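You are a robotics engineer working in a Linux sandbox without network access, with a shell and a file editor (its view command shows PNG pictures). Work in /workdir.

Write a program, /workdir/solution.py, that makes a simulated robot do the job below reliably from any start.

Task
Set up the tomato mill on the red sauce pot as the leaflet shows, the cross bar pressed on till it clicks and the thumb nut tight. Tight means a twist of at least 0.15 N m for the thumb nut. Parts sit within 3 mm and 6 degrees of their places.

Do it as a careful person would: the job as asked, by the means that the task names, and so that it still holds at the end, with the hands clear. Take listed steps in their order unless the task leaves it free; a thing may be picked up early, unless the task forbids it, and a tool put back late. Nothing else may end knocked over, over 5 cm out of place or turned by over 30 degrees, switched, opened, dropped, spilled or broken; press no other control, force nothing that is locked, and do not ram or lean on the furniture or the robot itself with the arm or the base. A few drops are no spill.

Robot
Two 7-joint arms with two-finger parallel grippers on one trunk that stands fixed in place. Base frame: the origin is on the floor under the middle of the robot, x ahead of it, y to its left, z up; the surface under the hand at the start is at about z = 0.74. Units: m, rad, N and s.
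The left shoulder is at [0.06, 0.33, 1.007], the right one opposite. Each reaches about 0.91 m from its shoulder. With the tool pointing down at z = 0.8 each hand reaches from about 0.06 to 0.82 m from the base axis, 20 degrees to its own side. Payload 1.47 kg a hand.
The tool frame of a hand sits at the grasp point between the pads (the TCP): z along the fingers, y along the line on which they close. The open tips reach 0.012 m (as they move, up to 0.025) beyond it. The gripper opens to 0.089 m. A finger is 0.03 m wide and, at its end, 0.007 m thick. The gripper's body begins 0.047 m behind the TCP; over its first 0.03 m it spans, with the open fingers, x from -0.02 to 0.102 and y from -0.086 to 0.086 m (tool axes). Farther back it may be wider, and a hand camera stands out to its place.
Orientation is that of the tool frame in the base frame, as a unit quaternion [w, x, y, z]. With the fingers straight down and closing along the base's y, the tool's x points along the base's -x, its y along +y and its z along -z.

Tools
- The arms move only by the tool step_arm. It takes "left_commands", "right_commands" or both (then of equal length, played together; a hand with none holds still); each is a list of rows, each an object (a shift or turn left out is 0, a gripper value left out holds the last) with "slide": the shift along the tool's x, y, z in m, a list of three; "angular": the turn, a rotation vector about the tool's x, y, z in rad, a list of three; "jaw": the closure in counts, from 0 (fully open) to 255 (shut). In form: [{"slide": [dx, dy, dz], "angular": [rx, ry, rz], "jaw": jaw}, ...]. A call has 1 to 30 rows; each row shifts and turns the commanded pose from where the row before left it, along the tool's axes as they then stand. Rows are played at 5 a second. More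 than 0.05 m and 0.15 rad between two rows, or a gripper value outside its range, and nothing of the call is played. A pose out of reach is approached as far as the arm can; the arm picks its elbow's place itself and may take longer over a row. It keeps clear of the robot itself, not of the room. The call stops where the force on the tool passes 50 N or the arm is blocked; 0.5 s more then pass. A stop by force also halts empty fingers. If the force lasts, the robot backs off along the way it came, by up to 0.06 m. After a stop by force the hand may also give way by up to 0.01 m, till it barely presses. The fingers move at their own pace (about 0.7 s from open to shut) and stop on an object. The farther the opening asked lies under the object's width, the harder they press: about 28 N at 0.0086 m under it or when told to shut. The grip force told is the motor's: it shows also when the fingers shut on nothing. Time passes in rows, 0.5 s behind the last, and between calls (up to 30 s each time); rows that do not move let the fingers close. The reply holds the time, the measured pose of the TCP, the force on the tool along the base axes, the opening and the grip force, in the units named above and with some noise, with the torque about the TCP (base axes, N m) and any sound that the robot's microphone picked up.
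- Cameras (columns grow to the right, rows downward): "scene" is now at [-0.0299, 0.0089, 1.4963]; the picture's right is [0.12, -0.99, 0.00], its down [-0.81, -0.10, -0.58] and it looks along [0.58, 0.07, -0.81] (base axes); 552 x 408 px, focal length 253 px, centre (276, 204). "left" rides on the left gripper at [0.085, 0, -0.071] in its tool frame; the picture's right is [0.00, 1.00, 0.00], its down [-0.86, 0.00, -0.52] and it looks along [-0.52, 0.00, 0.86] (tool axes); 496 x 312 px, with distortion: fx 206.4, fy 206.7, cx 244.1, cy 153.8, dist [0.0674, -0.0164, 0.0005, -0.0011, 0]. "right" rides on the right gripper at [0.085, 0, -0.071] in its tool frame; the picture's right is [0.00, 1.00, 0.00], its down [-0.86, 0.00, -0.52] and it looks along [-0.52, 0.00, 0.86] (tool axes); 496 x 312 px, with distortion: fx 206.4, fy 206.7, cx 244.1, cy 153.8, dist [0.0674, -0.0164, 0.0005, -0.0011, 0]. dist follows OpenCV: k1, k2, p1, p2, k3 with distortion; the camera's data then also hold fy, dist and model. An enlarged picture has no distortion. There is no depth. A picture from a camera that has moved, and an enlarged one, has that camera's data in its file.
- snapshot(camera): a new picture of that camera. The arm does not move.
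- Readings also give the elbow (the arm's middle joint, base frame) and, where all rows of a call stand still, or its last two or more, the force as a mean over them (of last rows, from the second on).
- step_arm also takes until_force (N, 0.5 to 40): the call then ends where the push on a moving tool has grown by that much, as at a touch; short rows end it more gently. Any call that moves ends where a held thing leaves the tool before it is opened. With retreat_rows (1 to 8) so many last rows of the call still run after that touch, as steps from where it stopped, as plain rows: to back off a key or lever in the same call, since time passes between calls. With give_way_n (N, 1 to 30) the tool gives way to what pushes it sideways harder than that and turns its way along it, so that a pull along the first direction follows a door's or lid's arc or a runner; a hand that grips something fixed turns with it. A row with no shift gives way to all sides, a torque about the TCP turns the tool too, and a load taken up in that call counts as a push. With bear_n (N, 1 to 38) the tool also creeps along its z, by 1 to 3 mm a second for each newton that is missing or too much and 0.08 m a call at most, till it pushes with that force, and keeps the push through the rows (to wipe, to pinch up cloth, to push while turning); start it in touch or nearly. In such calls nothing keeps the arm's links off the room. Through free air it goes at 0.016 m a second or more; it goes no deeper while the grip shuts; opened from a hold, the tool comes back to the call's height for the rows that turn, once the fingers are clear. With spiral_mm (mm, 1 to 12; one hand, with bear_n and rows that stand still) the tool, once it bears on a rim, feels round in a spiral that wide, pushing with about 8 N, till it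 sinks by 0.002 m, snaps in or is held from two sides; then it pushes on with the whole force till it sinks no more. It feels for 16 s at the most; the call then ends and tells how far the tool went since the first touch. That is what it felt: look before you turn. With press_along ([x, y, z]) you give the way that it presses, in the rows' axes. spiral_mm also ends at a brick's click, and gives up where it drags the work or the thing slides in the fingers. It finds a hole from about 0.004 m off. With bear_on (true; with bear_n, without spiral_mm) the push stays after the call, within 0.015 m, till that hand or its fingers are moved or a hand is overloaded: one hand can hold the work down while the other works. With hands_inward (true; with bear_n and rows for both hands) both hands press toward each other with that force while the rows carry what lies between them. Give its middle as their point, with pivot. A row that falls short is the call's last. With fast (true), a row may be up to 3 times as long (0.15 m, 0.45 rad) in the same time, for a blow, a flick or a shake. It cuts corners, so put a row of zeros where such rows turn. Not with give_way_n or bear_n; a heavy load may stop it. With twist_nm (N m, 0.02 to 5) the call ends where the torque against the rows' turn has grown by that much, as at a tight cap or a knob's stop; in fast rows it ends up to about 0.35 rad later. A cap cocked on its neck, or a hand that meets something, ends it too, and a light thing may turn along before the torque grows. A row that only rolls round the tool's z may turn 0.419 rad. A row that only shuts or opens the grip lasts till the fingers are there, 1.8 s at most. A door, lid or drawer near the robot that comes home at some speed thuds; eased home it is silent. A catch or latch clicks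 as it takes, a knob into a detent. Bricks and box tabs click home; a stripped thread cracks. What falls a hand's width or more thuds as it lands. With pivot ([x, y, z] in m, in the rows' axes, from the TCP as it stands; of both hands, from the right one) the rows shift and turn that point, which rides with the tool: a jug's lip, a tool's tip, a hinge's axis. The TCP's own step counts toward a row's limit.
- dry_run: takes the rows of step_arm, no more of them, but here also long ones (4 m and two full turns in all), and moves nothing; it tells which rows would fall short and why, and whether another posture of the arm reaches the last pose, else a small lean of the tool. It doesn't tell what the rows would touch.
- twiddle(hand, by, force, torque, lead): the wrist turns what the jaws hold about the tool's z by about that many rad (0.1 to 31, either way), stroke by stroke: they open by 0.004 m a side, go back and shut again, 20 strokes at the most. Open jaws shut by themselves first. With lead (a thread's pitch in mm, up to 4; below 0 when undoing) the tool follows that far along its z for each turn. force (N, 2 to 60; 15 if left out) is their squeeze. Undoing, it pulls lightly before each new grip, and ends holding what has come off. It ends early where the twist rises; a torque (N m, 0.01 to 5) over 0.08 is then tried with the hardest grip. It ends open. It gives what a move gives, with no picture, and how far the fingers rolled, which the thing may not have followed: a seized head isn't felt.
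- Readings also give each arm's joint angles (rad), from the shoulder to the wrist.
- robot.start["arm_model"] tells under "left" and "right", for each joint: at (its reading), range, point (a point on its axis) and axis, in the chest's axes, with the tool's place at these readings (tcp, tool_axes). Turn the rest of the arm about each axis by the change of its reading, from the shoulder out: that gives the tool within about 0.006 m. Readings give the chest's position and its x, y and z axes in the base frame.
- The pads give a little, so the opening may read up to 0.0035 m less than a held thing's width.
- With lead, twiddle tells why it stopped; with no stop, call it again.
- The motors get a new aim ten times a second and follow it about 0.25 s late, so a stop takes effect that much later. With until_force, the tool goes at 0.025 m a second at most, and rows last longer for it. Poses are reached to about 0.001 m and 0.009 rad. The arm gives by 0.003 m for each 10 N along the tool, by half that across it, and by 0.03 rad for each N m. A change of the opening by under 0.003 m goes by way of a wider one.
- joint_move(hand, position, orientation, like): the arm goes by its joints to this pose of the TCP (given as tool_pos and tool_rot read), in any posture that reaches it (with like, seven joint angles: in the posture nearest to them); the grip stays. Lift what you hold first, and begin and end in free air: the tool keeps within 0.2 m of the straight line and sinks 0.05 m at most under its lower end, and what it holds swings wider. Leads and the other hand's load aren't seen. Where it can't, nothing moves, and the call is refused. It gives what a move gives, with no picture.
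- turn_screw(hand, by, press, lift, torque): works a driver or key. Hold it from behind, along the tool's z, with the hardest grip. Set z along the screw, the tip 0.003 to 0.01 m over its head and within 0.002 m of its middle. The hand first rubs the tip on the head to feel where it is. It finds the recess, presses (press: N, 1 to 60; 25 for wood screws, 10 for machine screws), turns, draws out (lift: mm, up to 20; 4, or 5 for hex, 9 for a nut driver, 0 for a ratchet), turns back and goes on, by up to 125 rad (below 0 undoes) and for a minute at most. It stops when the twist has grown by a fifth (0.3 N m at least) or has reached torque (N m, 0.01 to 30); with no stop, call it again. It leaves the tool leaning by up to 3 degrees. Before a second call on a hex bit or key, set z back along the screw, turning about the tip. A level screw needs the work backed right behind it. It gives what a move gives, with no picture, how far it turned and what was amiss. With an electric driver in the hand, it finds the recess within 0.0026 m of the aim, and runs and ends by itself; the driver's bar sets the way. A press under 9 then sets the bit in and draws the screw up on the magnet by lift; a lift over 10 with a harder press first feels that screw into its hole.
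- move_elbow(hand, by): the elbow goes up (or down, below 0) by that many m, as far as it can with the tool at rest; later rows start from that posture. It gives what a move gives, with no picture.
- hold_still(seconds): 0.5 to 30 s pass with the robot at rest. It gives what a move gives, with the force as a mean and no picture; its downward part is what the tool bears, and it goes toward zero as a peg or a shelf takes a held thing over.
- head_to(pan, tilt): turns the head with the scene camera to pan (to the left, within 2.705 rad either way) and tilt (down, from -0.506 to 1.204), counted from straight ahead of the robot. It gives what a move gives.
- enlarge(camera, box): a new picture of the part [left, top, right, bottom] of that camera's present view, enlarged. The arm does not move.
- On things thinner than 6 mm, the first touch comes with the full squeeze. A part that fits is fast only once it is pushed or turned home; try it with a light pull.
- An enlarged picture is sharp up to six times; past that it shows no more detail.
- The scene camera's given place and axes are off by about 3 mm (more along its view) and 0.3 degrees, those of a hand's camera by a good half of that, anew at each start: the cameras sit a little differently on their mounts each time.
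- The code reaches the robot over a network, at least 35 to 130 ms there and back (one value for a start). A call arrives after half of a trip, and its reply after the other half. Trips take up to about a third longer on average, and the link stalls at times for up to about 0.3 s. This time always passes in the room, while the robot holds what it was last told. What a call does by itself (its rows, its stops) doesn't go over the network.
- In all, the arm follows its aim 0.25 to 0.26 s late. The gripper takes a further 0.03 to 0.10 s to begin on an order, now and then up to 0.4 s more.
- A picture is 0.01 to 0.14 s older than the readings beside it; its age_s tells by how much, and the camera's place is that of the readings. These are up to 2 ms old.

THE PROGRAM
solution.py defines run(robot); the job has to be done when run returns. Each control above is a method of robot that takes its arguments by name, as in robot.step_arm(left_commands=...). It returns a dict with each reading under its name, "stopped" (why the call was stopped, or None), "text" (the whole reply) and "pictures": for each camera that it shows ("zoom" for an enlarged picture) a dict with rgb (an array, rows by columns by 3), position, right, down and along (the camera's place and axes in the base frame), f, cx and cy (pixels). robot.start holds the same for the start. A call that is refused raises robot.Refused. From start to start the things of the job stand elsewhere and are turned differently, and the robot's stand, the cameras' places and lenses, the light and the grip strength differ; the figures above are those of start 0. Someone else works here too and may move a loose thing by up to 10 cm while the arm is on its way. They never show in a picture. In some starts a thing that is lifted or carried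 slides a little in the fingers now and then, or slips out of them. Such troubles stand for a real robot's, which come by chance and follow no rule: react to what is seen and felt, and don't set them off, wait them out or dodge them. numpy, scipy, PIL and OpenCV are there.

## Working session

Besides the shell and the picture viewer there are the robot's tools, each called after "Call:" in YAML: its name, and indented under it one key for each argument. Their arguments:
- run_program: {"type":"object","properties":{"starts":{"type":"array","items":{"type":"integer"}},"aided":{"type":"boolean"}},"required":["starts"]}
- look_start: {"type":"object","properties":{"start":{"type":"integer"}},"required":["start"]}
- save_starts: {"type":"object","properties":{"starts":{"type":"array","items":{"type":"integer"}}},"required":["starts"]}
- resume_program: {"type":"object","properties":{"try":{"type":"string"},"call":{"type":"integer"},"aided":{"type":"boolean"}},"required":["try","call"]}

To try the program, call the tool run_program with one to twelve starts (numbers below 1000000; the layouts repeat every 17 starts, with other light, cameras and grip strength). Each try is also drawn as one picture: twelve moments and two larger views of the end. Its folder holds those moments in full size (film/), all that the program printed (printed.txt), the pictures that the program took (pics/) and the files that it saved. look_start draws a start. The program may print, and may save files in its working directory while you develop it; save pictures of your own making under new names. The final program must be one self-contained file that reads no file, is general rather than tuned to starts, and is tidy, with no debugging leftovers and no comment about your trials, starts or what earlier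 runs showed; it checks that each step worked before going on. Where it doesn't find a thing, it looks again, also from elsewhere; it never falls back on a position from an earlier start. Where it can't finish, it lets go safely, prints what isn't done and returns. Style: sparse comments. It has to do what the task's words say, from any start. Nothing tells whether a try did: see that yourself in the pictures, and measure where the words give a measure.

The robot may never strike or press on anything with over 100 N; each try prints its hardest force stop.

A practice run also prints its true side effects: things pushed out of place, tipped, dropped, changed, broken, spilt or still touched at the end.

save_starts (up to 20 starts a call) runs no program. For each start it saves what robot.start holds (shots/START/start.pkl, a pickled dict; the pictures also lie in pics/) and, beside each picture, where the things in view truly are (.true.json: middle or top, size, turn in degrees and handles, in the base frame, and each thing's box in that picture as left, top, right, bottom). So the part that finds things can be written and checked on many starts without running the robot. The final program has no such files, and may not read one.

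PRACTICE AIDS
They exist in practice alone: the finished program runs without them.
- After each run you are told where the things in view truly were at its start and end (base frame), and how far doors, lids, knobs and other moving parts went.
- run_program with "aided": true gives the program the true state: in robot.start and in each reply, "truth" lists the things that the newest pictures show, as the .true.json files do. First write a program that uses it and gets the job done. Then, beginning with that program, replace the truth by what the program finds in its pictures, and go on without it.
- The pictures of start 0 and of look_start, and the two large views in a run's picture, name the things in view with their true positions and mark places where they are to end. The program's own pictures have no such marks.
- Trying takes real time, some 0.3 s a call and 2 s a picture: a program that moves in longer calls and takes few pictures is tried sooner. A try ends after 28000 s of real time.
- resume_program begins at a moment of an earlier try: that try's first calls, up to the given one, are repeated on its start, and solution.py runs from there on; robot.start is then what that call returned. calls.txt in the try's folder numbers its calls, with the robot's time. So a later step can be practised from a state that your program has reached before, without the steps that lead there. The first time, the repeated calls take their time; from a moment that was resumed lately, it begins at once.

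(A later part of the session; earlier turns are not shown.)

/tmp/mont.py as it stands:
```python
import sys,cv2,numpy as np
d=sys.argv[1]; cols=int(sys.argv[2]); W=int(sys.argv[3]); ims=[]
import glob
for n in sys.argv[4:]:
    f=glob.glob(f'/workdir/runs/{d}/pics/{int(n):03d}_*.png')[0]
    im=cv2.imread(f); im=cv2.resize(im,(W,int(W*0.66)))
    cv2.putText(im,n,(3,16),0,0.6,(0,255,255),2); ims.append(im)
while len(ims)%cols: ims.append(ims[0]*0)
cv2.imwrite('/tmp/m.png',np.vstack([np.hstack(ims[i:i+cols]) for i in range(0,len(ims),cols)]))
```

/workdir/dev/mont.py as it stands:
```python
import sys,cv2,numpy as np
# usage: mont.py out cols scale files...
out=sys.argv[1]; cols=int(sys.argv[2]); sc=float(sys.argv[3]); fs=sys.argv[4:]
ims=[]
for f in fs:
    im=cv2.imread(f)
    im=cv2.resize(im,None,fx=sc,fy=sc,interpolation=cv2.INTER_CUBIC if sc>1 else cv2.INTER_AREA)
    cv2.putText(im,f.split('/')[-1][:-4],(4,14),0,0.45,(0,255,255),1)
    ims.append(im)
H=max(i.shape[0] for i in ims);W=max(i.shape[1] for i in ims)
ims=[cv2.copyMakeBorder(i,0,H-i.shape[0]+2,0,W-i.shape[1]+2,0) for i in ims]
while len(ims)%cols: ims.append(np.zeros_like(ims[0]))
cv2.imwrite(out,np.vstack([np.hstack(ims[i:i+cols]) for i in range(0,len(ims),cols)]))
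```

View /workdir/runs/048_start336/film.png

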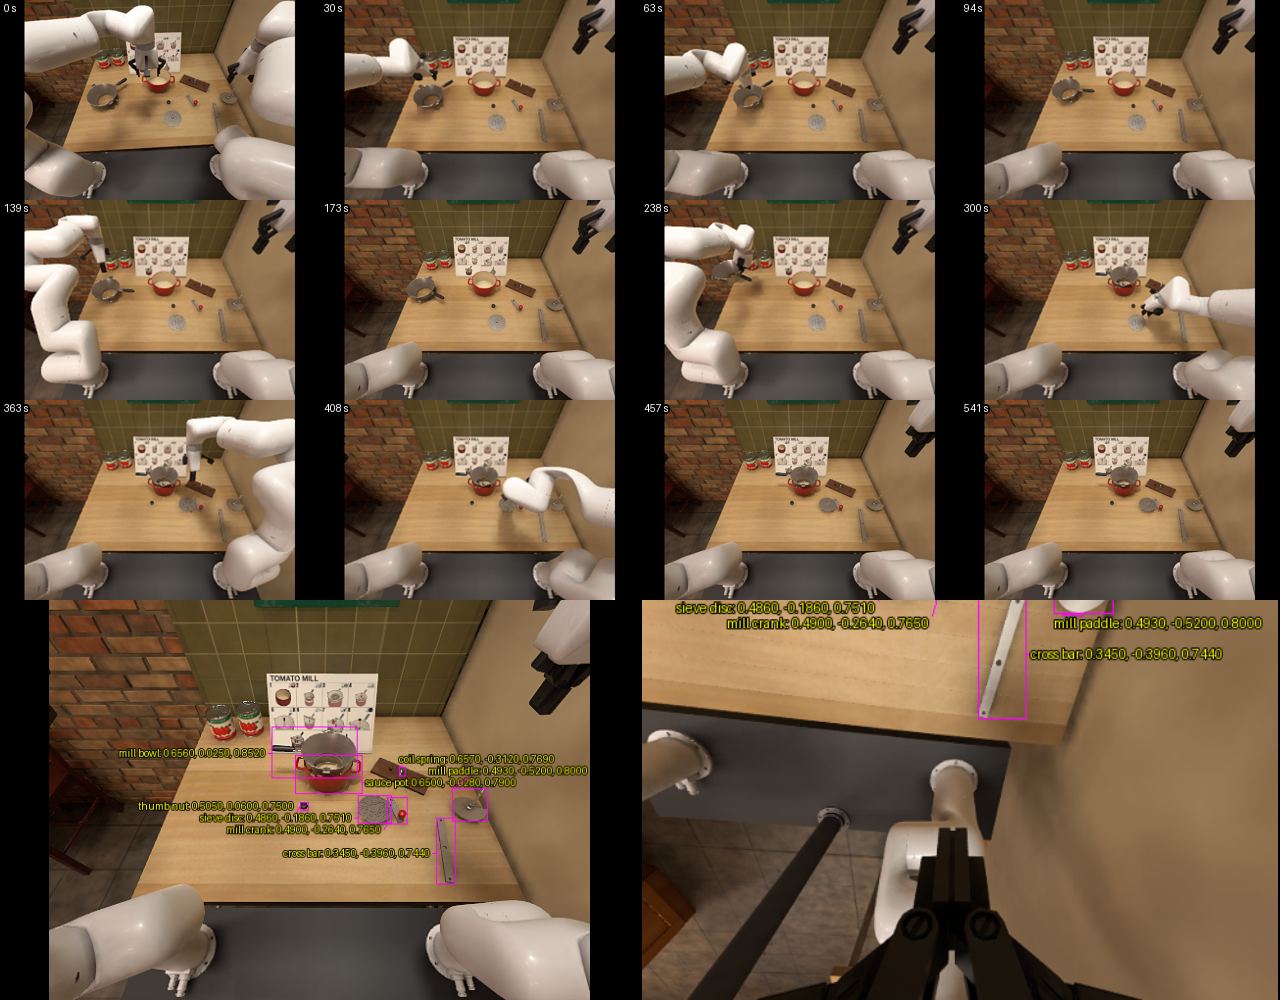

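View /workdir/runs/048_start338/film.png

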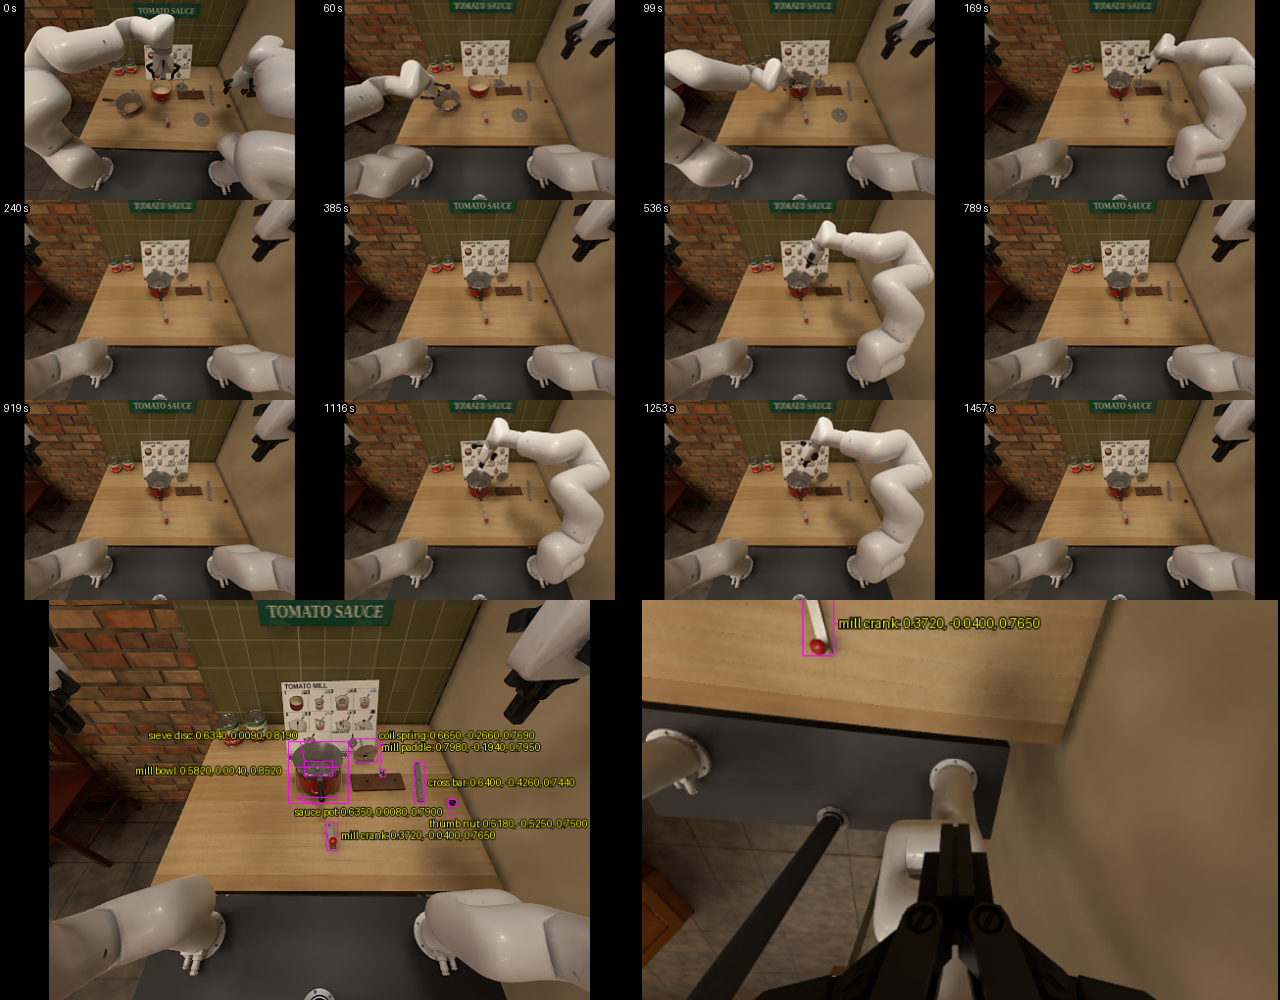

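```bash
cd /workdir; python3 /tmp/mont.py 048_start336 4 380 183 188 192 217 221 236 238 253; cp /tmp/m.png /tmp/m1.png; python3 /tmp/mont.py 048_start338 4 380 131 136 142 159 161 163 166 169 172 186 189 191 193 195 223 225; python3 -c "
import cv2,numpy as np
cv2.imwrite('/tmp/m.png',np.vstack([cv2.imread('/tmp/m1.png'),cv2.imread('/tmp/m.png')]))"; cat src/20_shapes.py
```

```text
# ---------------------------------------------------------------- shapes of the things

METAL, RED, BLACK, BROWN, COILS, MIXED = range(6)


def resample(line, step):
    """Cuts each leg of a line (or of a stack of lines) into pieces no longer than step."""
    legs = [np.linspace(a, b, int(np.max(norm(b - a)) / step) + 1, endpoint=False) for a, b in zip(line, line[1:])]
    return np.concatenate(legs + [line[-1:]])


def ring(radius, z, count=48, centre=(0, 0)):
    return heading(np.linspace(0, TURN, count + 1)) * radius + [*centre, z]


def oblong(x0, x1, y0, y1):
    return np.array([[x0, y0], [x1, y0], [x1, y1], [x0, y1]], float)


class Shape:
    """A surface with its outline model. It is built in millimetres; finish() turns it into metres."""

    def __init__(self, step):
        self.step = step
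        self.faces, self.paints, self.links, self.creases = [], [], [], []

    def skin(self, grid, paint, smooth=True):
        a, b, c, d = (g.reshape(-1, 3) for g in (grid[:-1, :-1], grid[:-1, 1:], grid[1:, 1:], grid[1:, :-1]))
        self.faces += [np.stack([a, b, c], 1), np.stack([a, c, d], 1)]
        self.paints += [paint] * (2 * len(a))
        if smooth:
            grid = resample(grid, self.step)
            across = np.gradient(grid, axis=1)
            if np.allclose(grid[:, 0], grid[:, -1]):
                across[:, 0] = across[:, -1] = grid[:, 1] - grid[:, -2]
            g = np.concatenate([grid, unit(np.cross(across, np.gradient(grid, axis=0)))], -1)
            self.links += [np.stack(pair, 2).reshape(-1, 2, 6) for pair in ((g[:, :-1], g[:, 1:]), (g[:-1], g[1:]))]

    def crease(self, line):
        line = resample(np.asarray(line, float), self.step)
        self.creases.append(np.stack([(line[1:] + line[:-1]) / 2, unit(line[1:] - line[:-1])], 1))

    def lathe(self, profile, paint, count=16, T=np.eye(4)):
        """Turns a profile of (radius, height) about z; its sharp corners become creases."""
        profile = np.array(profile, float)
        legs = unit(np.diff(profile, axis=0))
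        corners = [0, *(1 + np.flatnonzero(dot(legs[1:], legs[:-1]) < 0.75)), len(legs)]
        for i, j in zip(corners, corners[1:]):
            run = profile[i:j + 1]
            self.skin(place(T, [ring(r, z, count) for r, z in run]), paint, np.ptp(run[:, 1]) > 0)
        for r, z in profile[corners]:
            if r > 0:
                self.crease(place(T, ring(r, z, 3 * count)))

    def prism(self, outline, z0, z1, paint, T=np.eye(4)):
        loop = np.vstack([outline, outline[:1]])
        middle = 0 * loop + outline.mean(0)
        grid = place(T, [np.c_[xy, [z] * len(xy)] for xy, z in ((middle, z0), (loop, z0), (loop, z1), (middle, z1))])
        self.skin(grid, paint, False)
        for line in (grid[1], grid[2], *grid[1:3, 1:].swapaxes(0, 1)):
            self.crease(line)

    def tube(self, curve, radius, paint):
        """A round wire along a curve that is nowhere upright."""
        side = unit(np.cross(Z, np.gradient(curve, axis=0)))
        self.skin(curve[:, None] + side[:, None] * ring(radius, 0, 6)[:, :1] + Z * ring(radius, 0, 6)[:, 1:2], paint)

    def finish(self):
        faces = np.concatenate(self.faces) * MM
        area = norm(np.cross(faces[:, 1] - faces[:, 0], faces[:, 2] - faces[:, 0])) / 2
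        self.faces, paints, area = faces[area > 1e-9], np.array(self.paints)[area > 1e-9], area[area > 1e-9]
        self.links = np.concatenate(self.links + [np.zeros((0, 2, 6))]) * np.repeat([MM, 1], 3)
        self.creases = np.concatenate(self.creases + [np.zeros((0, 2, 3))]) * [[MM], [1]]
        random = np.random.default_rng(0)
        picks = random.choice(len(area), int(area.sum() / (1.5 * self.step * MM) ** 2), p=area / area.sum())
        self.cloud = (self.faces[picks] * random.dirichlet([1, 1, 1], len(picks))[..., None]).sum(1)
        self.paints = paints[picks]
        self.hull = np.vstack([self.cloud, self.creases[::2, 0]])
        self.centre = (self.hull.min(0) + self.hull.max(0)) / 2
        self.radius = norm(self.hull - self.centre).max()
        return self

    def outline(self, eye):
        """Points of all edges seen from eye, hidden or not, with the direction across each edge."""
        facing = dot(eye - self.links[..., :3], self.links[..., 3:])
        turning = facing[:, 0] * facing[:, 1] < 0
        (a, b), facing = self.links[turning].swapaxes(0, 1), facing[turning]
        t = facing[:, :1] / (facing[:, :1] - facing[:, 1:])
        mix = a + t * (b - a)
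        bulge = t * (1 - t) / 2 * dot((b - a)[:, :3], (b - a)[:, 3:])[:, None]
        points, tangents = self.creases.swapaxes(0, 1)
        return (np.vstack([mix[:, :3] + bulge * unit(mix[:, 3:]), points]),
                unit(np.vstack([mix[:, 3:], np.cross(tangents, points - eye)])))


def make_pot():
    s = Shape(5)
    s.skin(np.array([ring(r, z, 40) for r, z in ((0, 0), (70, 0), (81.5, 2.5), (89, 25.2), (89.9, 99.2))]), MIXED)
    s.tube(ring(87.6, 99.2, 96), 1.6, RED)
    grip = np.array([[84, -30.3, 70], [105.6, -25.8, 71.4], [110.6, -24.5, 71.7], [114.3, -20.8, 72], [115.6, -15.8, 72]])
    for angle in around(2):
        s.tube(place(spin(angle), np.vstack([grip, grip[::-1] * [1, -1, 1]])), 4.5, RED)
    return s.finish()


def make_bowl():
    s = Shape(3.5)
    s.lathe([(53.6, 3.7), (59.6, 3.7)], METAL, 40)
    s.skin(np.array([ring(r, z, 40) for r, z in ((60.6, 0), (60.6, 13), (94.8, 76.7))]), METAL)
    s.tube(ring(94.8, 77.7, 128), 1.05, METAL)
    for side in (1, -1):
        s.prism(oblong(-11.6, 11.6, 93 * side, 113 * side), 78, 83, METAL)
        s.lathe([(3, 83), (3, 94), (2.6, 95.5), (1.5, 96.6), (0, 97)], METAL, 10, frame([0, 103 * side, 0]))
    for angle in (60, 180, 300):
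        s.prism(oblong(75, 98.5, -7.8, 7.8), 36.2, 38, METAL, spin(angle * DEG))
        s.prism(oblong(96.7, 98.5, -7.8, 7.8), 29, 36.2, METAL, spin(angle * DEG))
    s.prism(oblong(92, 118.4, -8.5, 8.5), 68.7, 70.7, METAL)
    s.lathe([(0, 118.4), (8.4, 118.4), (10.4, 150), (11, 185), (10.5, 196), (8, 201), (0, 202.5)], BLACK, 12,
            frame([0, 0, 69.7], rot(Y * TURN / 4)))
    return s.finish()


def make_disc(sieve=True):
    s = Shape(2.5)
    if sieve:
        s.lathe([(0, 0), (58, 0), (58, 3), (7, 3)], METAL, 32)
    s.lathe([(7, 3), (7, 20), (5, 22), (0, 22)], METAL)
    return s.finish()


def make_paddle():
    s = Shape(2)
    s.lathe([(7, 0), (12, 0), (12, 26.5), (10.7, 28), (4.9, 28)], METAL)
    s.lathe([(4.9, 28), (4.9, 40.3), (10.8, 40.3), (10.8, 42.8), (4.9, 42.8), (4.9, 95), (0, 95)], METAL)
    s.prism(oblong(-3.5, 3.5, -3.5, 3.5), 95, 106, METAL)
    s.lathe([(2.85, 106), (2.85, 119), (2, 120), (0, 120)], METAL, 10)
    t = np.linspace(0, 1, 49)
    blade = np.array([heading(t * 336 * DEG) * r + np.outer(3.7 + 21 * t, Z) for r in (12, 55.2)])
    s.skin(blade, METAL, False)
    for line in (blade[1], blade[:, 0], blade[:, -1]):
        s.crease(line)
    return s.finish()


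def make_spring():
    s = Shape(2)
    t = np.linspace(0, 1, 105)
    for curve in (ring(7.25, 0.9, 16), ring(7.25, 32.3, 16), heading(t * 6.5 * TURN) * 7.25 + np.outer(0.9 + 31.4 * t, Z)):
        s.tube(curve, 1.25, COILS)
    return s.finish()


def make_bar():
    s = Shape(2)
    s.prism(oblong(-113, 113, -12, 12), 0, 8, METAL)
    for (x, r), z in product(((-103, 3.65), (0, 5.65), (103, 3.65)), (0, 8)):
        s.crease(ring(r, z, 24, (x, 0)))
    return s.finish()


def make_crank():
    s = Shape(2)
    s.prism(oblong(-10.6, 91, -11, 11), 0, 12, METAL)
    s.prism(oblong(-4.2, 4.2, -4.2, 4.2), 0, 12, METAL)
    s.lathe([(6, 12), (6.7, 18), (12.2, 29), (12.5, 31), (12.5, 42), (12.2, 44.2), (10, 46.2), (5, 48.3), (0, 49.4)], RED, 16,
            frame([79.8, 0, 0]))
    return s.finish()


def make_nut():
    s = Shape(1.5)
    s.lathe([(3, 0), (8, 0), (8, 4.5)], BLACK)
    lobes = 1 + 0.04 * np.cos(8 * np.linspace(0, TURN, 49))[:, None] * [1, 1, 0]
    rings = np.array([ring(r, z) * lobes for r, z in ((8, 4.3), (12.5, 6), (12.5, 17), (12.2, 17.7), (8, 18.7), (0, 19.2))])
    s.skin(rings, BLACK, False)
    s.skin(rings[1:3], BLACK)
    s.crease(rings[1])
    s.crease(rings[3])
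    return s.finish()


def make_board():
    s = Shape(3)
    s.prism(oblong(-110, 110, -45, 45), 0, 12, BROWN)
    for x, r in ((-45, 6), (75, 4.5)):
        s.lathe([(r, 12), (r, 28), (0, 28)], BROWN, 10, frame([x, 0, 0]))
    return s.finish()


SHAPES = dict(pot=make_pot(), bowl=make_bowl(), board=make_board(), disc=make_disc(), paddle=make_paddle(),
              spring=make_spring(), bar=make_bar(), crank=make_crank(), nut=make_nut(), stub=make_disc(sieve=False))
```

View /tmp/m.png

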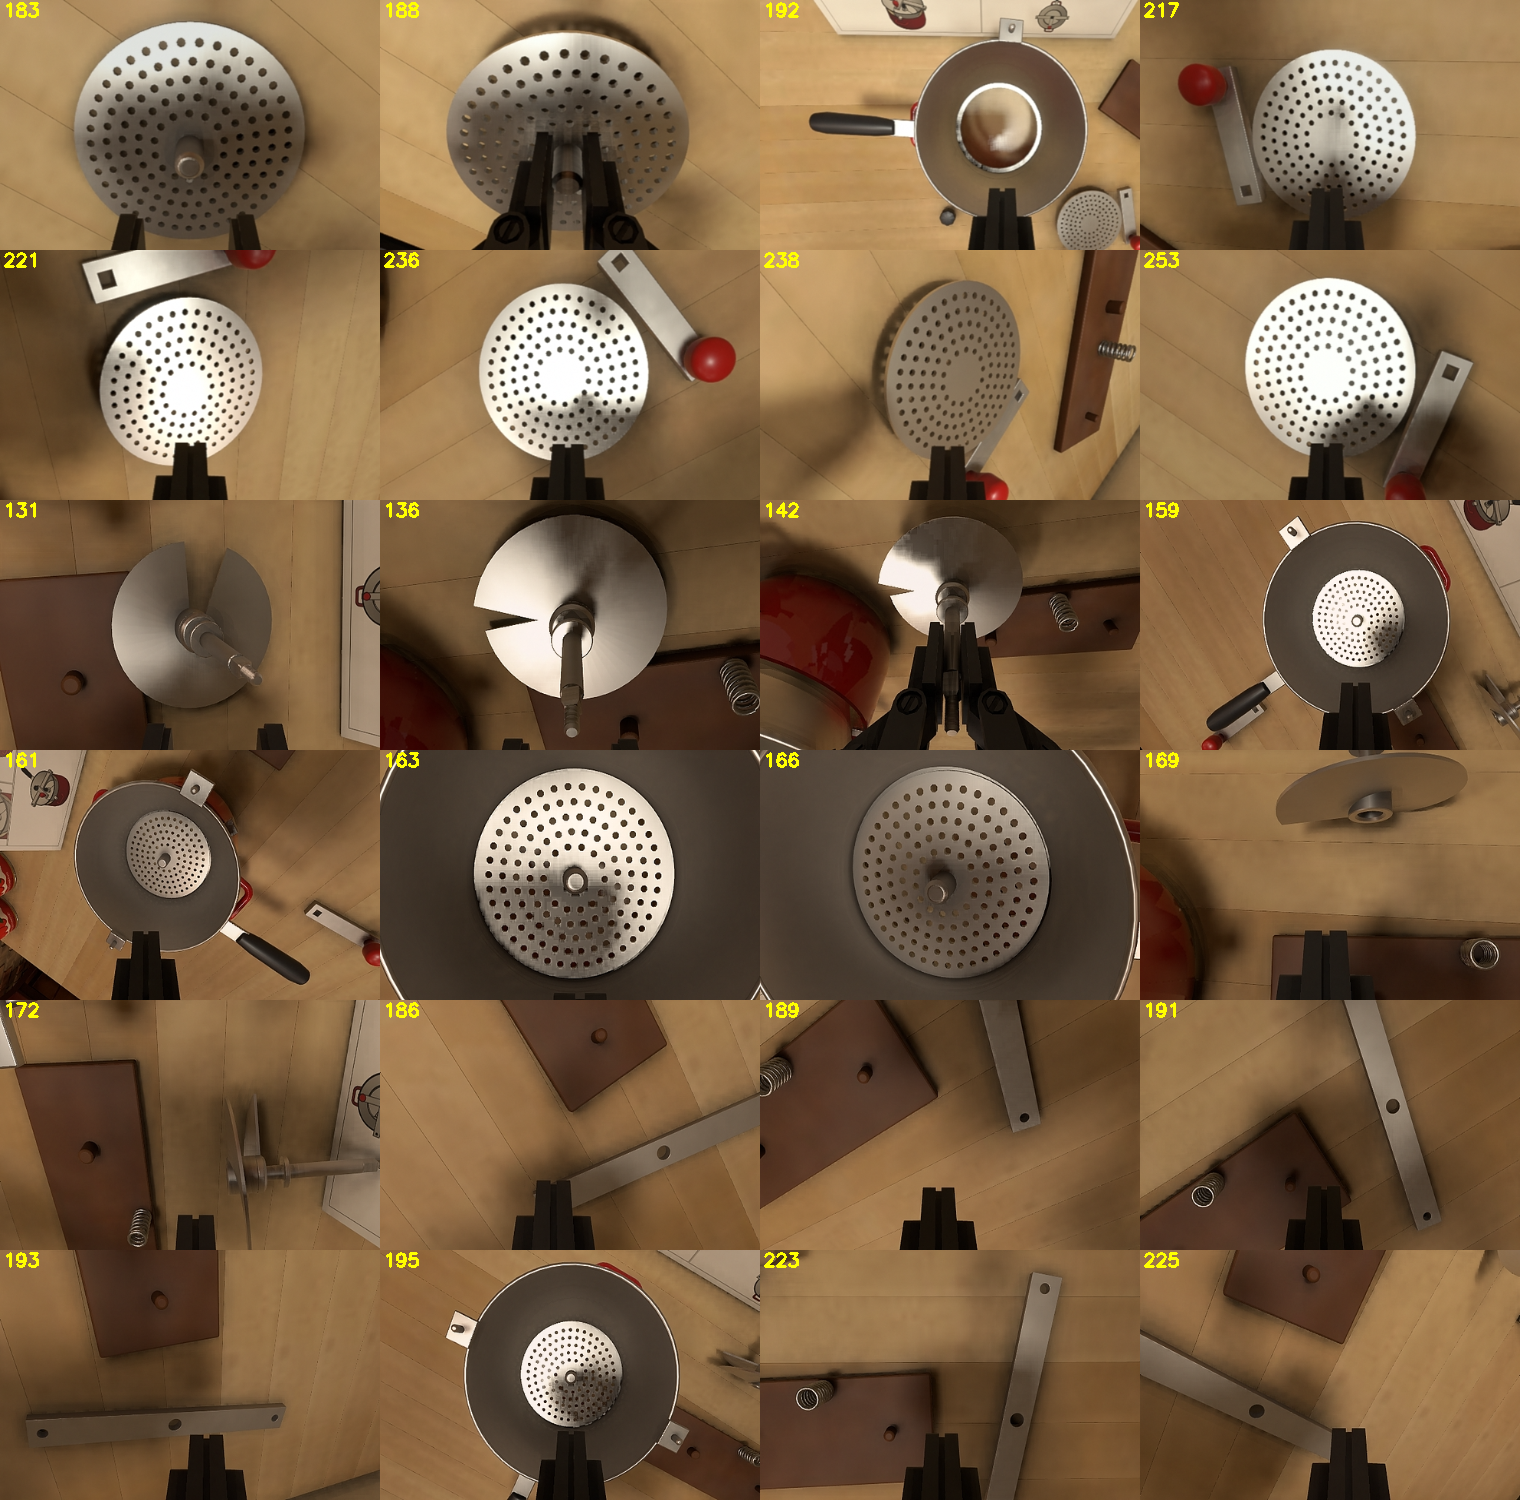

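```bash
cd /workdir; cat src/50_room.py src/40_survey.py
```

```text
# ---------------------------------------------------------------- reach and clearance

OPEN = 0.0889
TIP = 0.0245
PAD = 0.0155
LINK = 0.05
SWIVELS = (0, 0.35, 0.7, 1.0)
CORNERS = grid((0, 1), (0, 1), (0, 1))


def hand_boxes(gap):
    """One half of the gripper as boxes in its tool frame, pad first; the other half is its mirror image in y."""
    g, tip = gap / 2 / MM, 25 - 13 * (gap / OPEN) ** 2.6
    return np.array([[(-15.5, g, tip - 40), (15.5, g + 7.5, tip)], [(-11, g + 5, -25), (11, g + 16, tip - 8)],
                     [(-20, g, -33), (20, g + 32, -20)], [(-20, g, -70), (20, min(g + 51, 87), -33)],
                     [(-37, 0, -150), (37, 53, -45)], [(70, 0, -100), (115, 20, -55)],
                     [(30, 0, -130), (90, 20, -80)], [(-60, 0, -125), (0, 25, -78)]]) * MM


def hand_corners(gap):
    boxes = hand_boxes(gap)
    half = boxes[:, :1] + CORNERS * (boxes[:, 1:] - boxes[:, :1])
    return np.hstack([half, half * [1, -1, 1]])


def hand_gaps(tool, gap, cloud):
    """How near each of the gripper's boxes comes to the points."""
    x, y, z = place(inv(tool), cloud[norm(cloud - place(tool, -0.06 * Z)) < 0.18]).T
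    low, high = hand_boxes(gap).swapaxes(0, 1)[..., None]
    squares = sum((v - v.clip(low[:, i], high[:, i])) ** 2 for i, v in enumerate((x, abs(y), z)))
    return np.sqrt(squares.min(1, initial=1))


def finger_faces(gap):
    sides = np.array([(0, 1, 3, 2), (4, 5, 7, 6), (0, 1, 5, 4), (2, 3, 7, 6), (0, 2, 6, 4), (1, 3, 7, 5)])
    return hand_corners(gap)[:3].reshape(-1, 8, 3)[:, np.vstack([sides[:, :3], sides[:, [0, 2, 3]]])].reshape(-1, 3, 3)


class Chain:
    """The kinematics of one arm, for many postures at once."""

    def __init__(self, start, side):
        model, chest = start["arm_model"][side], np.array(start["chest position"])
        self.zero, self.limits = np.array(model["at"]), np.array(model["range"])
        self.points, self.axes = model["point"] + chest, unit(np.array(model["axis"]))
        self.tool = frame(model["tcp"] + chest, Rotation.from_matrix(np.transpose(model["tool_axes"])).as_matrix())
        self.shoulder = self.points[0]

    def forward(self, q):
        """The tool's poses, and the joints' places and axes."""
        T, points, axes = np.tile(np.eye(4), (len(q), 1, 1)), [], []
        for point, axis, angle in zip(self.points, self.axes, (q - self.zero).T):
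            points.append(T[:, :3, :3] @ point + T[:, :3, 3])
            axes.append(T[:, :3, :3] @ axis)
            R = Rotation.from_rotvec(np.outer(angle, axis)).as_matrix()
            T[:, :3, :3] = T[:, :3, :3] @ R
            T[:, :3, 3] = points[-1] - T[:, :3, :3] @ point
        return T @ self.tool, np.stack(points, 1), np.stack(axes, 1)

    def solve(self, poses, swivel):
        """Joint angles for the poses, with the third joint at swivel, and which of them are good."""
        sense, free = np.sign(self.axes[0, 2]), [0, 1, 3, 4, 5, 6]
        azimuth = bearing((poses[:, :3, 3] - 0.25 * poses[:, :3, 2] - self.shoulder).T)
        roll = np.arctan2(poses[:, 1, 0] + poses[:, 0, 1], poses[:, 0, 0] - poses[:, 1, 1]) - azimuth
        q = np.tile([0, 0.2, swivel, 1.6, 0, 1.2, 0], (len(poses), 1))
        q[:, 0], q[:, 6] = sense * azimuth, -sense * roll
        busy = np.arange(len(poses))
        for _ in range(25):
            T, points, axes = self.forward(q[busy])
            turn = Rotation.from_matrix(poses[busy, :3, :3] @ T[:, :3, :3].swapaxes(1, 2)).as_rotvec()
            miss = np.c_[poses[busy, :3, 3] - T[:, :3, 3], 0.3 * turn]
            J = np.concatenate([np.cross(axes, T[:, None, :3, 3] - points), 0.3 * axes], 2)[:, free]
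            step = np.linalg.solve(J @ J.swapaxes(1, 2) + 1e-4 * np.eye(6), J @ miss[..., None])[..., 0]
            q[busy[:, None], free] += step * 0.5 / np.maximum(abs(step).max(1, keepdims=True), 0.5)
            busy = busy[norm(miss) > 0.3 * MM]
            if not len(busy):
                break
        q[:, 6] = wrap(q[:, 6])
        good = (q > self.limits[:, 0] + 0.08).all(1) & (q < self.limits[:, 1] - 0.08).all(1) & (q[:, 3] > 0.45)
        good[busy] = False
        return q, good

    def links(self, q):
        """The middles of balls of radius LINK that cover the arm, with the housings that stand out from its joints."""
        T, P, A = self.forward(q)
        return np.stack([P[:, 2], *(P[:, 3] - d * A[:, 3] for d in (0, 0.04, 0.08)),
                         *(P[:, 5] - d * A[:, 4] for d in (0, 0.1, 0.15, 0.2)), P[:, 5] - 0.068 * A[:, 5],
                         P[:, 5] - 0.045 * A[:, 5] - 0.06 * A[:, 4],
                         *(P[:, 6] - d * T[:, :3, 2] for d in (0, 0.06, 0.12))], 1)


def strain(gaps, least, ample):
    """A cost that is nothing where the gaps are ample, and prohibitive where one is under the least."""
    return (ramp(gaps, ample, least) ** 2 + (gaps < least) * (100 + (least - gaps) / MM)).sum(-1)


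class Obstacles:
    """The table, the wall on the right and a cloud of points, with the cost of coming near them."""

    LEAST = np.array([1, 1, 3, 4, 4, 4, 4, 4]) * MM
    AMPLE = np.array([5, 6, 15, 20, 20, 20, 20, 20]) * MM

    def __init__(self, wall, cloud):
        self.wall, self.cloud, self.tree = wall, cloud, cKDTree(cloud, 40, balanced_tree=False)

    def gaps(self, points, within=0.1):
        nearest = self.tree.query(points, eps=0.1, distance_upper_bound=within)[0]
        return np.minimum(nearest, np.minimum(points[..., 1] - self.wall, points[..., 2] - TABLE))

    def of_links(self, links):
        gaps = np.minimum(self.gaps(links), links[..., 1] - self.wall - 0.012)
        return strain(gaps.min(-1, keepdims=True) - LINK, 0.005, 0.04)

    def to_hand(self, tool, gap):
        corners = place(tool, hand_corners(gap)).min(1)
        return np.minimum(hand_gaps(tool, gap, self.cloud), np.minimum(corners[:, 1] - self.wall, corners[:, 2] - TABLE))

    def of_hand(self, tool, gap, care=0.0):
        return strain(self.to_hand(tool, gap), self.LEAST + care / 3, self.AMPLE + care)

    def room(self, points, above=TABLE):
        """How far the points are, seen from above, from all that stands higher than that."""
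        return cKDTree(self.cloud[self.cloud[:, 2] > above, :2]).query(points[..., :2])[0]


# ---------------------------------------------------------------- ways to hold the parts

# Where the pads pinch a part, how thick it is there and how far beyond that the tips reach (mm),
# and how much the hand may pitch about the closing line when the part is to be fitted (degrees).
PINCHES = dict(disc=((0, 0, 13), 14, 8, 30), paddle=((0, 0, 82), 9.8, 12, 45), spring=((0, 0, 22), 17, 6.5, 60),
               bar=((0, 0, 4), 24, 3, 0), crank=((8, 0, 6), 22, 4.5, 15), nut=((0, 0, 12), 25.8, 7.5, 30),
               bowl=((87.5, 0, 63), 4.3, 14, 30), pot=((88, 0, 95), 5.3, 14, 30))


def aliases(name, T):
    """The poses that cannot be told from T and matter for the grip."""
    if name in ("spring", "bar"):
        return [T, T @ frame(2 * SHAPES[name].centre[2] * Z, rot(np.pi * Y))]
    return [T]


def pinches(name, T, makeshift):
    """Frames on the part with z along the fingers and y across the pads, each with a cost and the thickness there."""
    spot, width = np.array(PINCHES[name][0]) * MM, PINCHES[name][1] * MM
    level = bearing(T[2]) + around(24)
    straight = frame(spot, pointing(0))
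    if name == "bowl":
        wall = frame(spot, rot(25 * DEG * Y) @ pointing(TURN / 4))
        angles = (28, -28, 180, 45, -45, 150, -150)
        return [(0.5 * (abs(a) > 30), spin(a * DEG) @ wall @ spin(flip), width) for a in angles for flip in around(2)]
    if name == "pot":
        wall = frame(spot, pointing(TURN / 4))
        return [(0, spin(a) @ wall @ spin(flip), width) for a in around(24) if abs(np.sin(a)) > 0.6 for flip in around(2)]
    if name in ("bar", "crank"):
        sites = [(0, straight, width)]
        if makeshift:
            offsets = (0.03, -0.03, 0.06, -0.06, 0.085, -0.085) if name == "bar" else (0.025, 0.042)
            sites += [(20 * abs(x), shifted(straight, x * X), width) for x in offsets]
            roll = -np.arctan2(T[2, 1], T[2, 2])
            sites += [(cost + 2, site @ spin(a, X), abs(np.cos(a)) * width + abs(np.sin(a)) * 2 * spot[2])
                      for cost, site, _ in sites for a in (TURN / 4, -TURN / 4, roll)]
        knob = [(0.5, frame([0.08, 0, 0.036], pointing(a)), 0.026) for a in level] if makeshift and name == "crank" else []
        return [(cost + 0.1 * flip * (name == "crank"), site @ spin(flip), thickness)
                for cost, site, thickness in sites for flip in around(2)] + knob
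    drops = (0, 0.003, 0.006) if name == "spring" and lean(T) > 1 else (0,)
    sites = [(50 * drop, spin(a) @ frame(-drop * Z) @ straight, width) for a in level for drop in drops]
    if makeshift and name in ("nut", "spring"):
        middle = SHAPES[name].centre
        sites += [(4, frame(middle) @ spin(level[0]) @ spin(a, X), 2 * middle[2]) for a in (TURN / 4, -TURN / 4)]
    return sites


def grips(name, T, makeshift=False):
    """Tool poses for picking up the part at T, each with its cost and the thickness gripped.

    A makeshift grip only has to do for setting the part down elsewhere. In the mill, where room is short, more are tried.
    """
    _, _, reach, most = PINCHES[name]
    floor = place(T, SHAPES[name].hull)[:, 2].min().clip(TABLE) + 1.8 * MM
    askew, step, sides = (0.75, 7.5, (0, -0.006, 0.006, -0.011, 0.011)) if makeshift and aloft(name, T) else (0.45, 15, (0,))
    found = []
    for (cost, site, width), pitch in product(pinches(name, T, makeshift), spread(150, step)):
        P = T @ site @ spin(pitch * DEG, Y)
        down = unit(-P[2, :3] * [1, 0, 1])
        bite = min(reach * MM, P[2, 3] - floor - abs(P[2, 1]) * (width / 2 + 0.012))
        if (makeshift or abs(pitch) <= most) and -P[2, 2] > 0.3 and abs(P[2, 1]) < askew and bite > 1.2 * MM:
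            # The pads' lowest corner goes that far under the pinch.
            for side in sides:
                across = PAD * np.clip(1.2 * down[0], -0.85, 0.85) + side
                corner = np.array([across, 0, TIP]) + (PAD - abs(across)) * abs(down[0]) * down
                if abs(across) < 0.86 * PAD:
                    awkward = (pitch / 30) ** 2 + 3 * P[2, 1] ** 2 + 100 * abs(side)
                    found.append((cost + min(awkward, 4 + 0.2 * awkward), P @ frame(bite * down - corner), width))
    return found


# ---------------------------------------------------------------- finding the things on the table

def stitch(pictures, axes, region):
    """Joins pictures taken from one spot, at the exposure of the first, into a view with these axes of the region."""
    f, eye = pictures[-1]["f"], pictures[0]["position"]
    local = (region - eye) @ axes
    u = f * local[:, :2] / local[:, 2:]
    middle, size = -u.min(0), np.ptp(u, axis=0).astype(int)
    total, weights = np.zeros((*size[::-1], 3), np.float32), np.zeros(size[::-1], np.float32)

    def lens(f, cx, cy):
        return np.array([[f, 0, cx], [0, f, cy], [0, 0, 1]])

    for picture in pictures:
        H = lens(f, *middle) @ axes.T @ camera_axes(picture) @ np.linalg.inv(lens(picture["f"], picture["cx"], picture["cy"]))
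        inside = cv2.distanceTransform(np.pad(np.ones(np.subtract(picture["rgb"].shape[:2], 4), np.uint8), 2), cv2.DIST_L1, 3)
        image, weight = (cv2.warpPerspective(np.float32(layer), H, size) for layer in (picture["rgb"], inside))
        shared = (weight > 3) & (weights > 0)
        if shared.sum() > 500:
            image *= np.median(total[shared] / weights[shared, None] / (image[shared] + 0.5), axis=0)
        weight *= (picture["f"] / f) ** 8
        total, weights = total + image * weight[..., None], weights + weight
    rgb = np.uint8(np.clip(total / (weights[..., None] + 1e-9), weights[..., None] > 0, 255))
    return dict(zip(("right", "down", "along"), axes.T), rgb=rgb, position=eye, f=f, cx=middle[0], cy=middle[1])


def resting(name, R, height=TABLE):
    """The pose with these axes in which the part's middle is over the origin and its lowest point at that height."""
    shape = SHAPES[name]
    return frame(-(R @ shape.centre) * [1, 1, 0] + Z * (height - (shape.hull @ R[2]).min()), R)


def tipped(tilt, directions=1):
    return [rot(tilt * DEG * heading(a)) for a in around(directions)]


def postures(name, unusual):
    """The turns in which a part may lie on the table: the usual ones, or those after a fall."""
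    if unusual:
        keeled = [rot(tilt * DEG * heading(TURN / 4 + side * a))
                  for tilt, a in ((40, 0.82), (65, 2.27), (83, 1.07)) for side in (1, -1)]
        rests, step = dict(bowl=(keeled, 4), paddle=(tipped(116, 8), 10), disc=(tipped(160), 20), bar=(tipped(90), 3),
                           crank=(tipped(90, 2) + [rot(155 * DEG * Y)], 8), nut=(tipped(180), 360)).get(name, ([], 360))
    elif name in ("spring", "nut"):
        return [np.eye(3)] + [rot(a * Z) @ rot(X * TURN / 4) for a in around(20)]
    else:
        rests = [np.eye(3)] + (tipped(13, 6) if name == "paddle" else [])
        step = dict(pot=6, bowl=3, board=4, disc=360, paddle=24, bar=3, crank=6)[name]
    span = 180 if name == "bar" else 360
    return [rot(a * DEG * Z) @ R for R in rests for a in np.arange(0, span, step)]


def aloft(name, T):
    """Whether a part at T is up on the pot or the mill, not down on the table."""
    return place(T, SHAPES[name].hull)[:, 2].min() > TABLE + 0.024


def settled(name, T):
    """For a part seen at T: the pose to expect, and how freely a fit may shift and turn it from there."""
    hull = SHAPES[name].hull
    heights = place(T, hull)[:, 2]
    if aloft(name, T):
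        return T, [0.01, 0.01, 0.004, 0.05, 0.05, 0.3]
    if name not in ("pot", "bowl", "board") and heights.min() > TABLE + 0.005:
        return T, [0.01, 0.01, 0.003, 0.1, 0.1, 0.5]
    if name == "paddle" or np.ptp(heights - hull[:, 2]) > dict(pot=1, bowl=0.06).get(name, 0.006):
        return shifted(T, (TABLE - heights.min()) * Z), [0.01, 0.01, 0.001, 0.1, 0.1, 0.5]
    return frame([*T[:2, 3], TABLE], rot(bearing(T[:, 0]) * Z)), [0.01, 0.01, 0.0002, 0.003, 0.003, 0.3]


def ramp(values, zero, one):
    return np.clip((values - zero) / (one - zero), 0, 1)


class Overview:
    """A wide view of the table, in which the things are looked for by colour and outline."""

    # A spot on each thing that shows its colour from every side (mm).
    SPOTS = dict(pot=((115, 0, 72), RED), bowl=((165, 0, 70), BLACK), board=((15, 0, 12), BROWN), disc=((0, 0, 3), METAL),
                 paddle=((0, 0, 20), METAL), bar=((20, 0, 8), METAL), crank=((80, 0, 37), RED), nut=((0, 0, 12), BLACK),
                 spring=((0, 0, 16), COILS))

    def __init__(self, view):
        self.view = view
        log = np.log(cv2.GaussianBlur(view.rgb.astype(np.float32), (0, 0), 1) + 4)
        wood = grid(np.linspace(0.3, 0.8, 40), np.linspace(-0.45, 0.45, 40), [TABLE])
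        u = view.project(wood)
        log -= np.median(self.read(log, wood[(u > 0).all(1) & (u < view.size).all(1)]), axis=0)
        self.light, redness, warmth = log.mean(2), log[..., 0] - log[..., 1], log[..., 0] - log[..., 2]
        grey = np.log(view.rgb.astype(np.float32).mean(2) + 50)
        busy = cv2.blur(np.abs(grey - cv2.GaussianBlur(grey, (0, 0), 1.5)), (5, 5))
        busy = cv2.morphologyEx(busy, cv2.MORPH_OPEN, disk(4))
        self.white = (self.light > 0.05) & (warmth < -0.2)
        self.colours = np.stack([ramp(warmth, -0.07, -0.2) * ramp(self.light, -1.5, -1.1), ramp(redness, 0.35, 0.6),
                                 ramp(self.light, -0.5, -0.95) * ramp(redness, 0.2, 0.1),
                                 ramp(redness, 0.05, 0.15) * ramp(redness, 0.7, 0.5) * ramp(self.light, -0.3, -0.5),
                                 ramp(busy, 0.015, 0.06) * ramp(redness, 0.2, 0.08)], -1)
        self.free = cv2.erode(view.rgb.any(2).astype(np.uint8), disk(2))

    def read(self, image, points):
        u = np.clip(self.view.project(points) + 0.5, 0, self.view.size - 1).astype(int)
        return image[u[..., 1], u[..., 0]]

    def claim(self, polygons):
        """Keeps what is seen there from being taken for something else."""
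        mask = np.zeros_like(self.free)
        for corners in np.clip(self.view.project(polygons), -9999, 9999).round().astype(np.int32):
            cv2.fillConvexPoly(mask, cv2.convexHull(corners), 1)
        self.free[cv2.dilate(mask, np.ones((5, 5), np.uint8)) > 0] = 0

    def table(self):
        """The table's front, right and left edge. Beyond each it is darker: there is the floor, or the wall's shadow."""
        def edge(start, way, length, span, least):
            steps = np.arange(0, length, MM)[:, None] * way + start
            profile = np.median(self.read(self.light, steps[:, None] + np.linspace(0, 1, 120)[:, None] * span), axis=1).clip(-0.8)
            rise = profile[10:] - profile[:-10]
            return steps[rise.argmax() + 5] if rise.max() > least else steps[0]

        return (edge([0.15, -0.4, TABLE], X, 0.2, 0.8 * Y, 0.5)[0], edge([0.32, -0.85, TABLE], Y, 0.45, 0.58 * X, 0.15)[1],
                edge([0.32, 0.85, TABLE], -Y, 0.55, 0.4 * X, 0.3)[1])

    def leaflet(self):
        """The corners of the leaflet, which leans back from its lower edge."""
        mask = cv2.morphologyEx(self.white.astype(np.uint8), cv2.MORPH_OPEN, np.ones((7, 7), np.uint8))
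        mask = cv2.morphologyEx(mask, cv2.MORPH_CLOSE, np.ones((9, 9), np.uint8))
        count, labels, stats, middles = cv2.connectedComponentsWithStats(mask)
        area = stats[:, cv2.CC_STAT_AREA] * (self.view.on_level(middles, TABLE)[:, 0] > 0.75) * (np.arange(count) > 0)
        if area.max() < 3000:
            return None
        points = self.view.on_level(np.argwhere(labels == area.argmax())[:, ::-1], TABLE)
        left, right = (points[(points @ [-1, side, 0]).argmax()] for side in (0.7, -0.7))
        along = unit(left - right)
        left, right, up = left + 0.008 * along, right - 0.008 * along, 0.193 * np.cross(along, Z) + 0.265 * Z
        return np.array([left, right, right + up, left + up]) - 0.006 * X

    def cans(self, table):
        """Columns of points that fill the room of the red-labelled cans at the back."""
        red = cv2.erode((self.colours[..., RED] * self.free > 0.9).astype(np.uint8), np.ones((3, 3), np.uint8))
        points = self.view.on_level(np.argwhere(red)[:, ::-1], TABLE)
        points = np.unique(points[(points[:, 0] > 0.7) & (points[:, 1] > 0.1) & (points[:, 1] < table[2])].round(2), axis=0)
        return points[:, None] + np.arange(0, 0.14, 0.02)[:, None] * Z

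    def tint(self, name, T, shifts):
        """How well the colours under the part, shifted from T, are its own."""
        shape = SHAPES[name]
        groups = [shape.cloud[shape.paints == paint][:24] for paint in range(MIXED)]
        shares = []
        for paint, points in enumerate(groups):
            if len(points):
                spots = place(T, points) + shifts[:, None]
                shares.append(np.where(self.read(self.free, spots), self.read(self.colours[..., paint], spots), 0.35).mean(1))
        return np.mean(shares, axis=0)

    def search(self, name, table, others=(), unusual=False, height=TABLE):
        """The likeliest poses of a part, best first, each with its score."""
        shape, view = SHAPES[name], self.view
        spot, paint = np.array(self.SPOTS[name][0]) * MM, self.SPOTS[name][1]
        likely = cv2.dilate((self.colours[..., paint] * self.free > 0.5).astype(np.uint8), np.ones((3, 3), np.uint8))
        stride = 4 if shape.radius > 0.1 else 3
        pixels = np.argwhere(likely[::stride, ::stride])[:, ::-1] * stride
        trials = []
        for R in postures(name, unusual):
            T = resting(name, R, height)
            shifts = view.on_level(pixels, place(T, spot)[2]) - place(T, spot)
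            foot = T[:2, 3] + shifts[:, :2]
            shifts = shifts[(foot > [table[0] + 0.025, table[1]]).all(1) & (foot < [0.98, table[2] - 0.025]).all(1)]
            tints = self.tint(name, T, shifts)
            shifts, tints = shifts[tints > 0.45], tints[tints > 0.45]
            cells = (shifts // 0.12) @ [1, 100, 0]
            for cell in np.unique(cells):
                group, tint = shifts[cells == cell], tints[cells == cell]
                trials.append((tint.max(), shifted(T, group.mean(0)), group - group.mean(0), tint))
        scored = []
        for _, T, shifts, tint in sorted(trials, key=lambda trial: -trial[0])[:150 if shape.radius > 0.12 else 400]:
            scores = view.sweep(shape, T, shifts, stride - 1) * tint
            scored.append((scores.max(), shifted(T, shifts[scores.argmax()])))
        found, tried = [], []
        for _, T in sorted(scored, key=lambda entry: -entry[0]):
            middle = place(T, shape.centre)
            if len(tried) < 8 and sum(norm(middle - p) < 0.03 for p in tried) < 4:
                tried.append(middle)
                T, doubt = settled(name, T)
                T = fit([view], shape, T, np.minimum(doubt, [1, 1, 0.001, 1, 1, 1]), reaches=(5, 3, 2))
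                share = max(agreement([view], shape, T)[0], agreement([view], shape, T, others)[0] - 0.05)
                found.append((share * self.tint(name, T, np.zeros((1, 3)))[0], T))
        return sorted(found, key=lambda entry: -entry[0])
```

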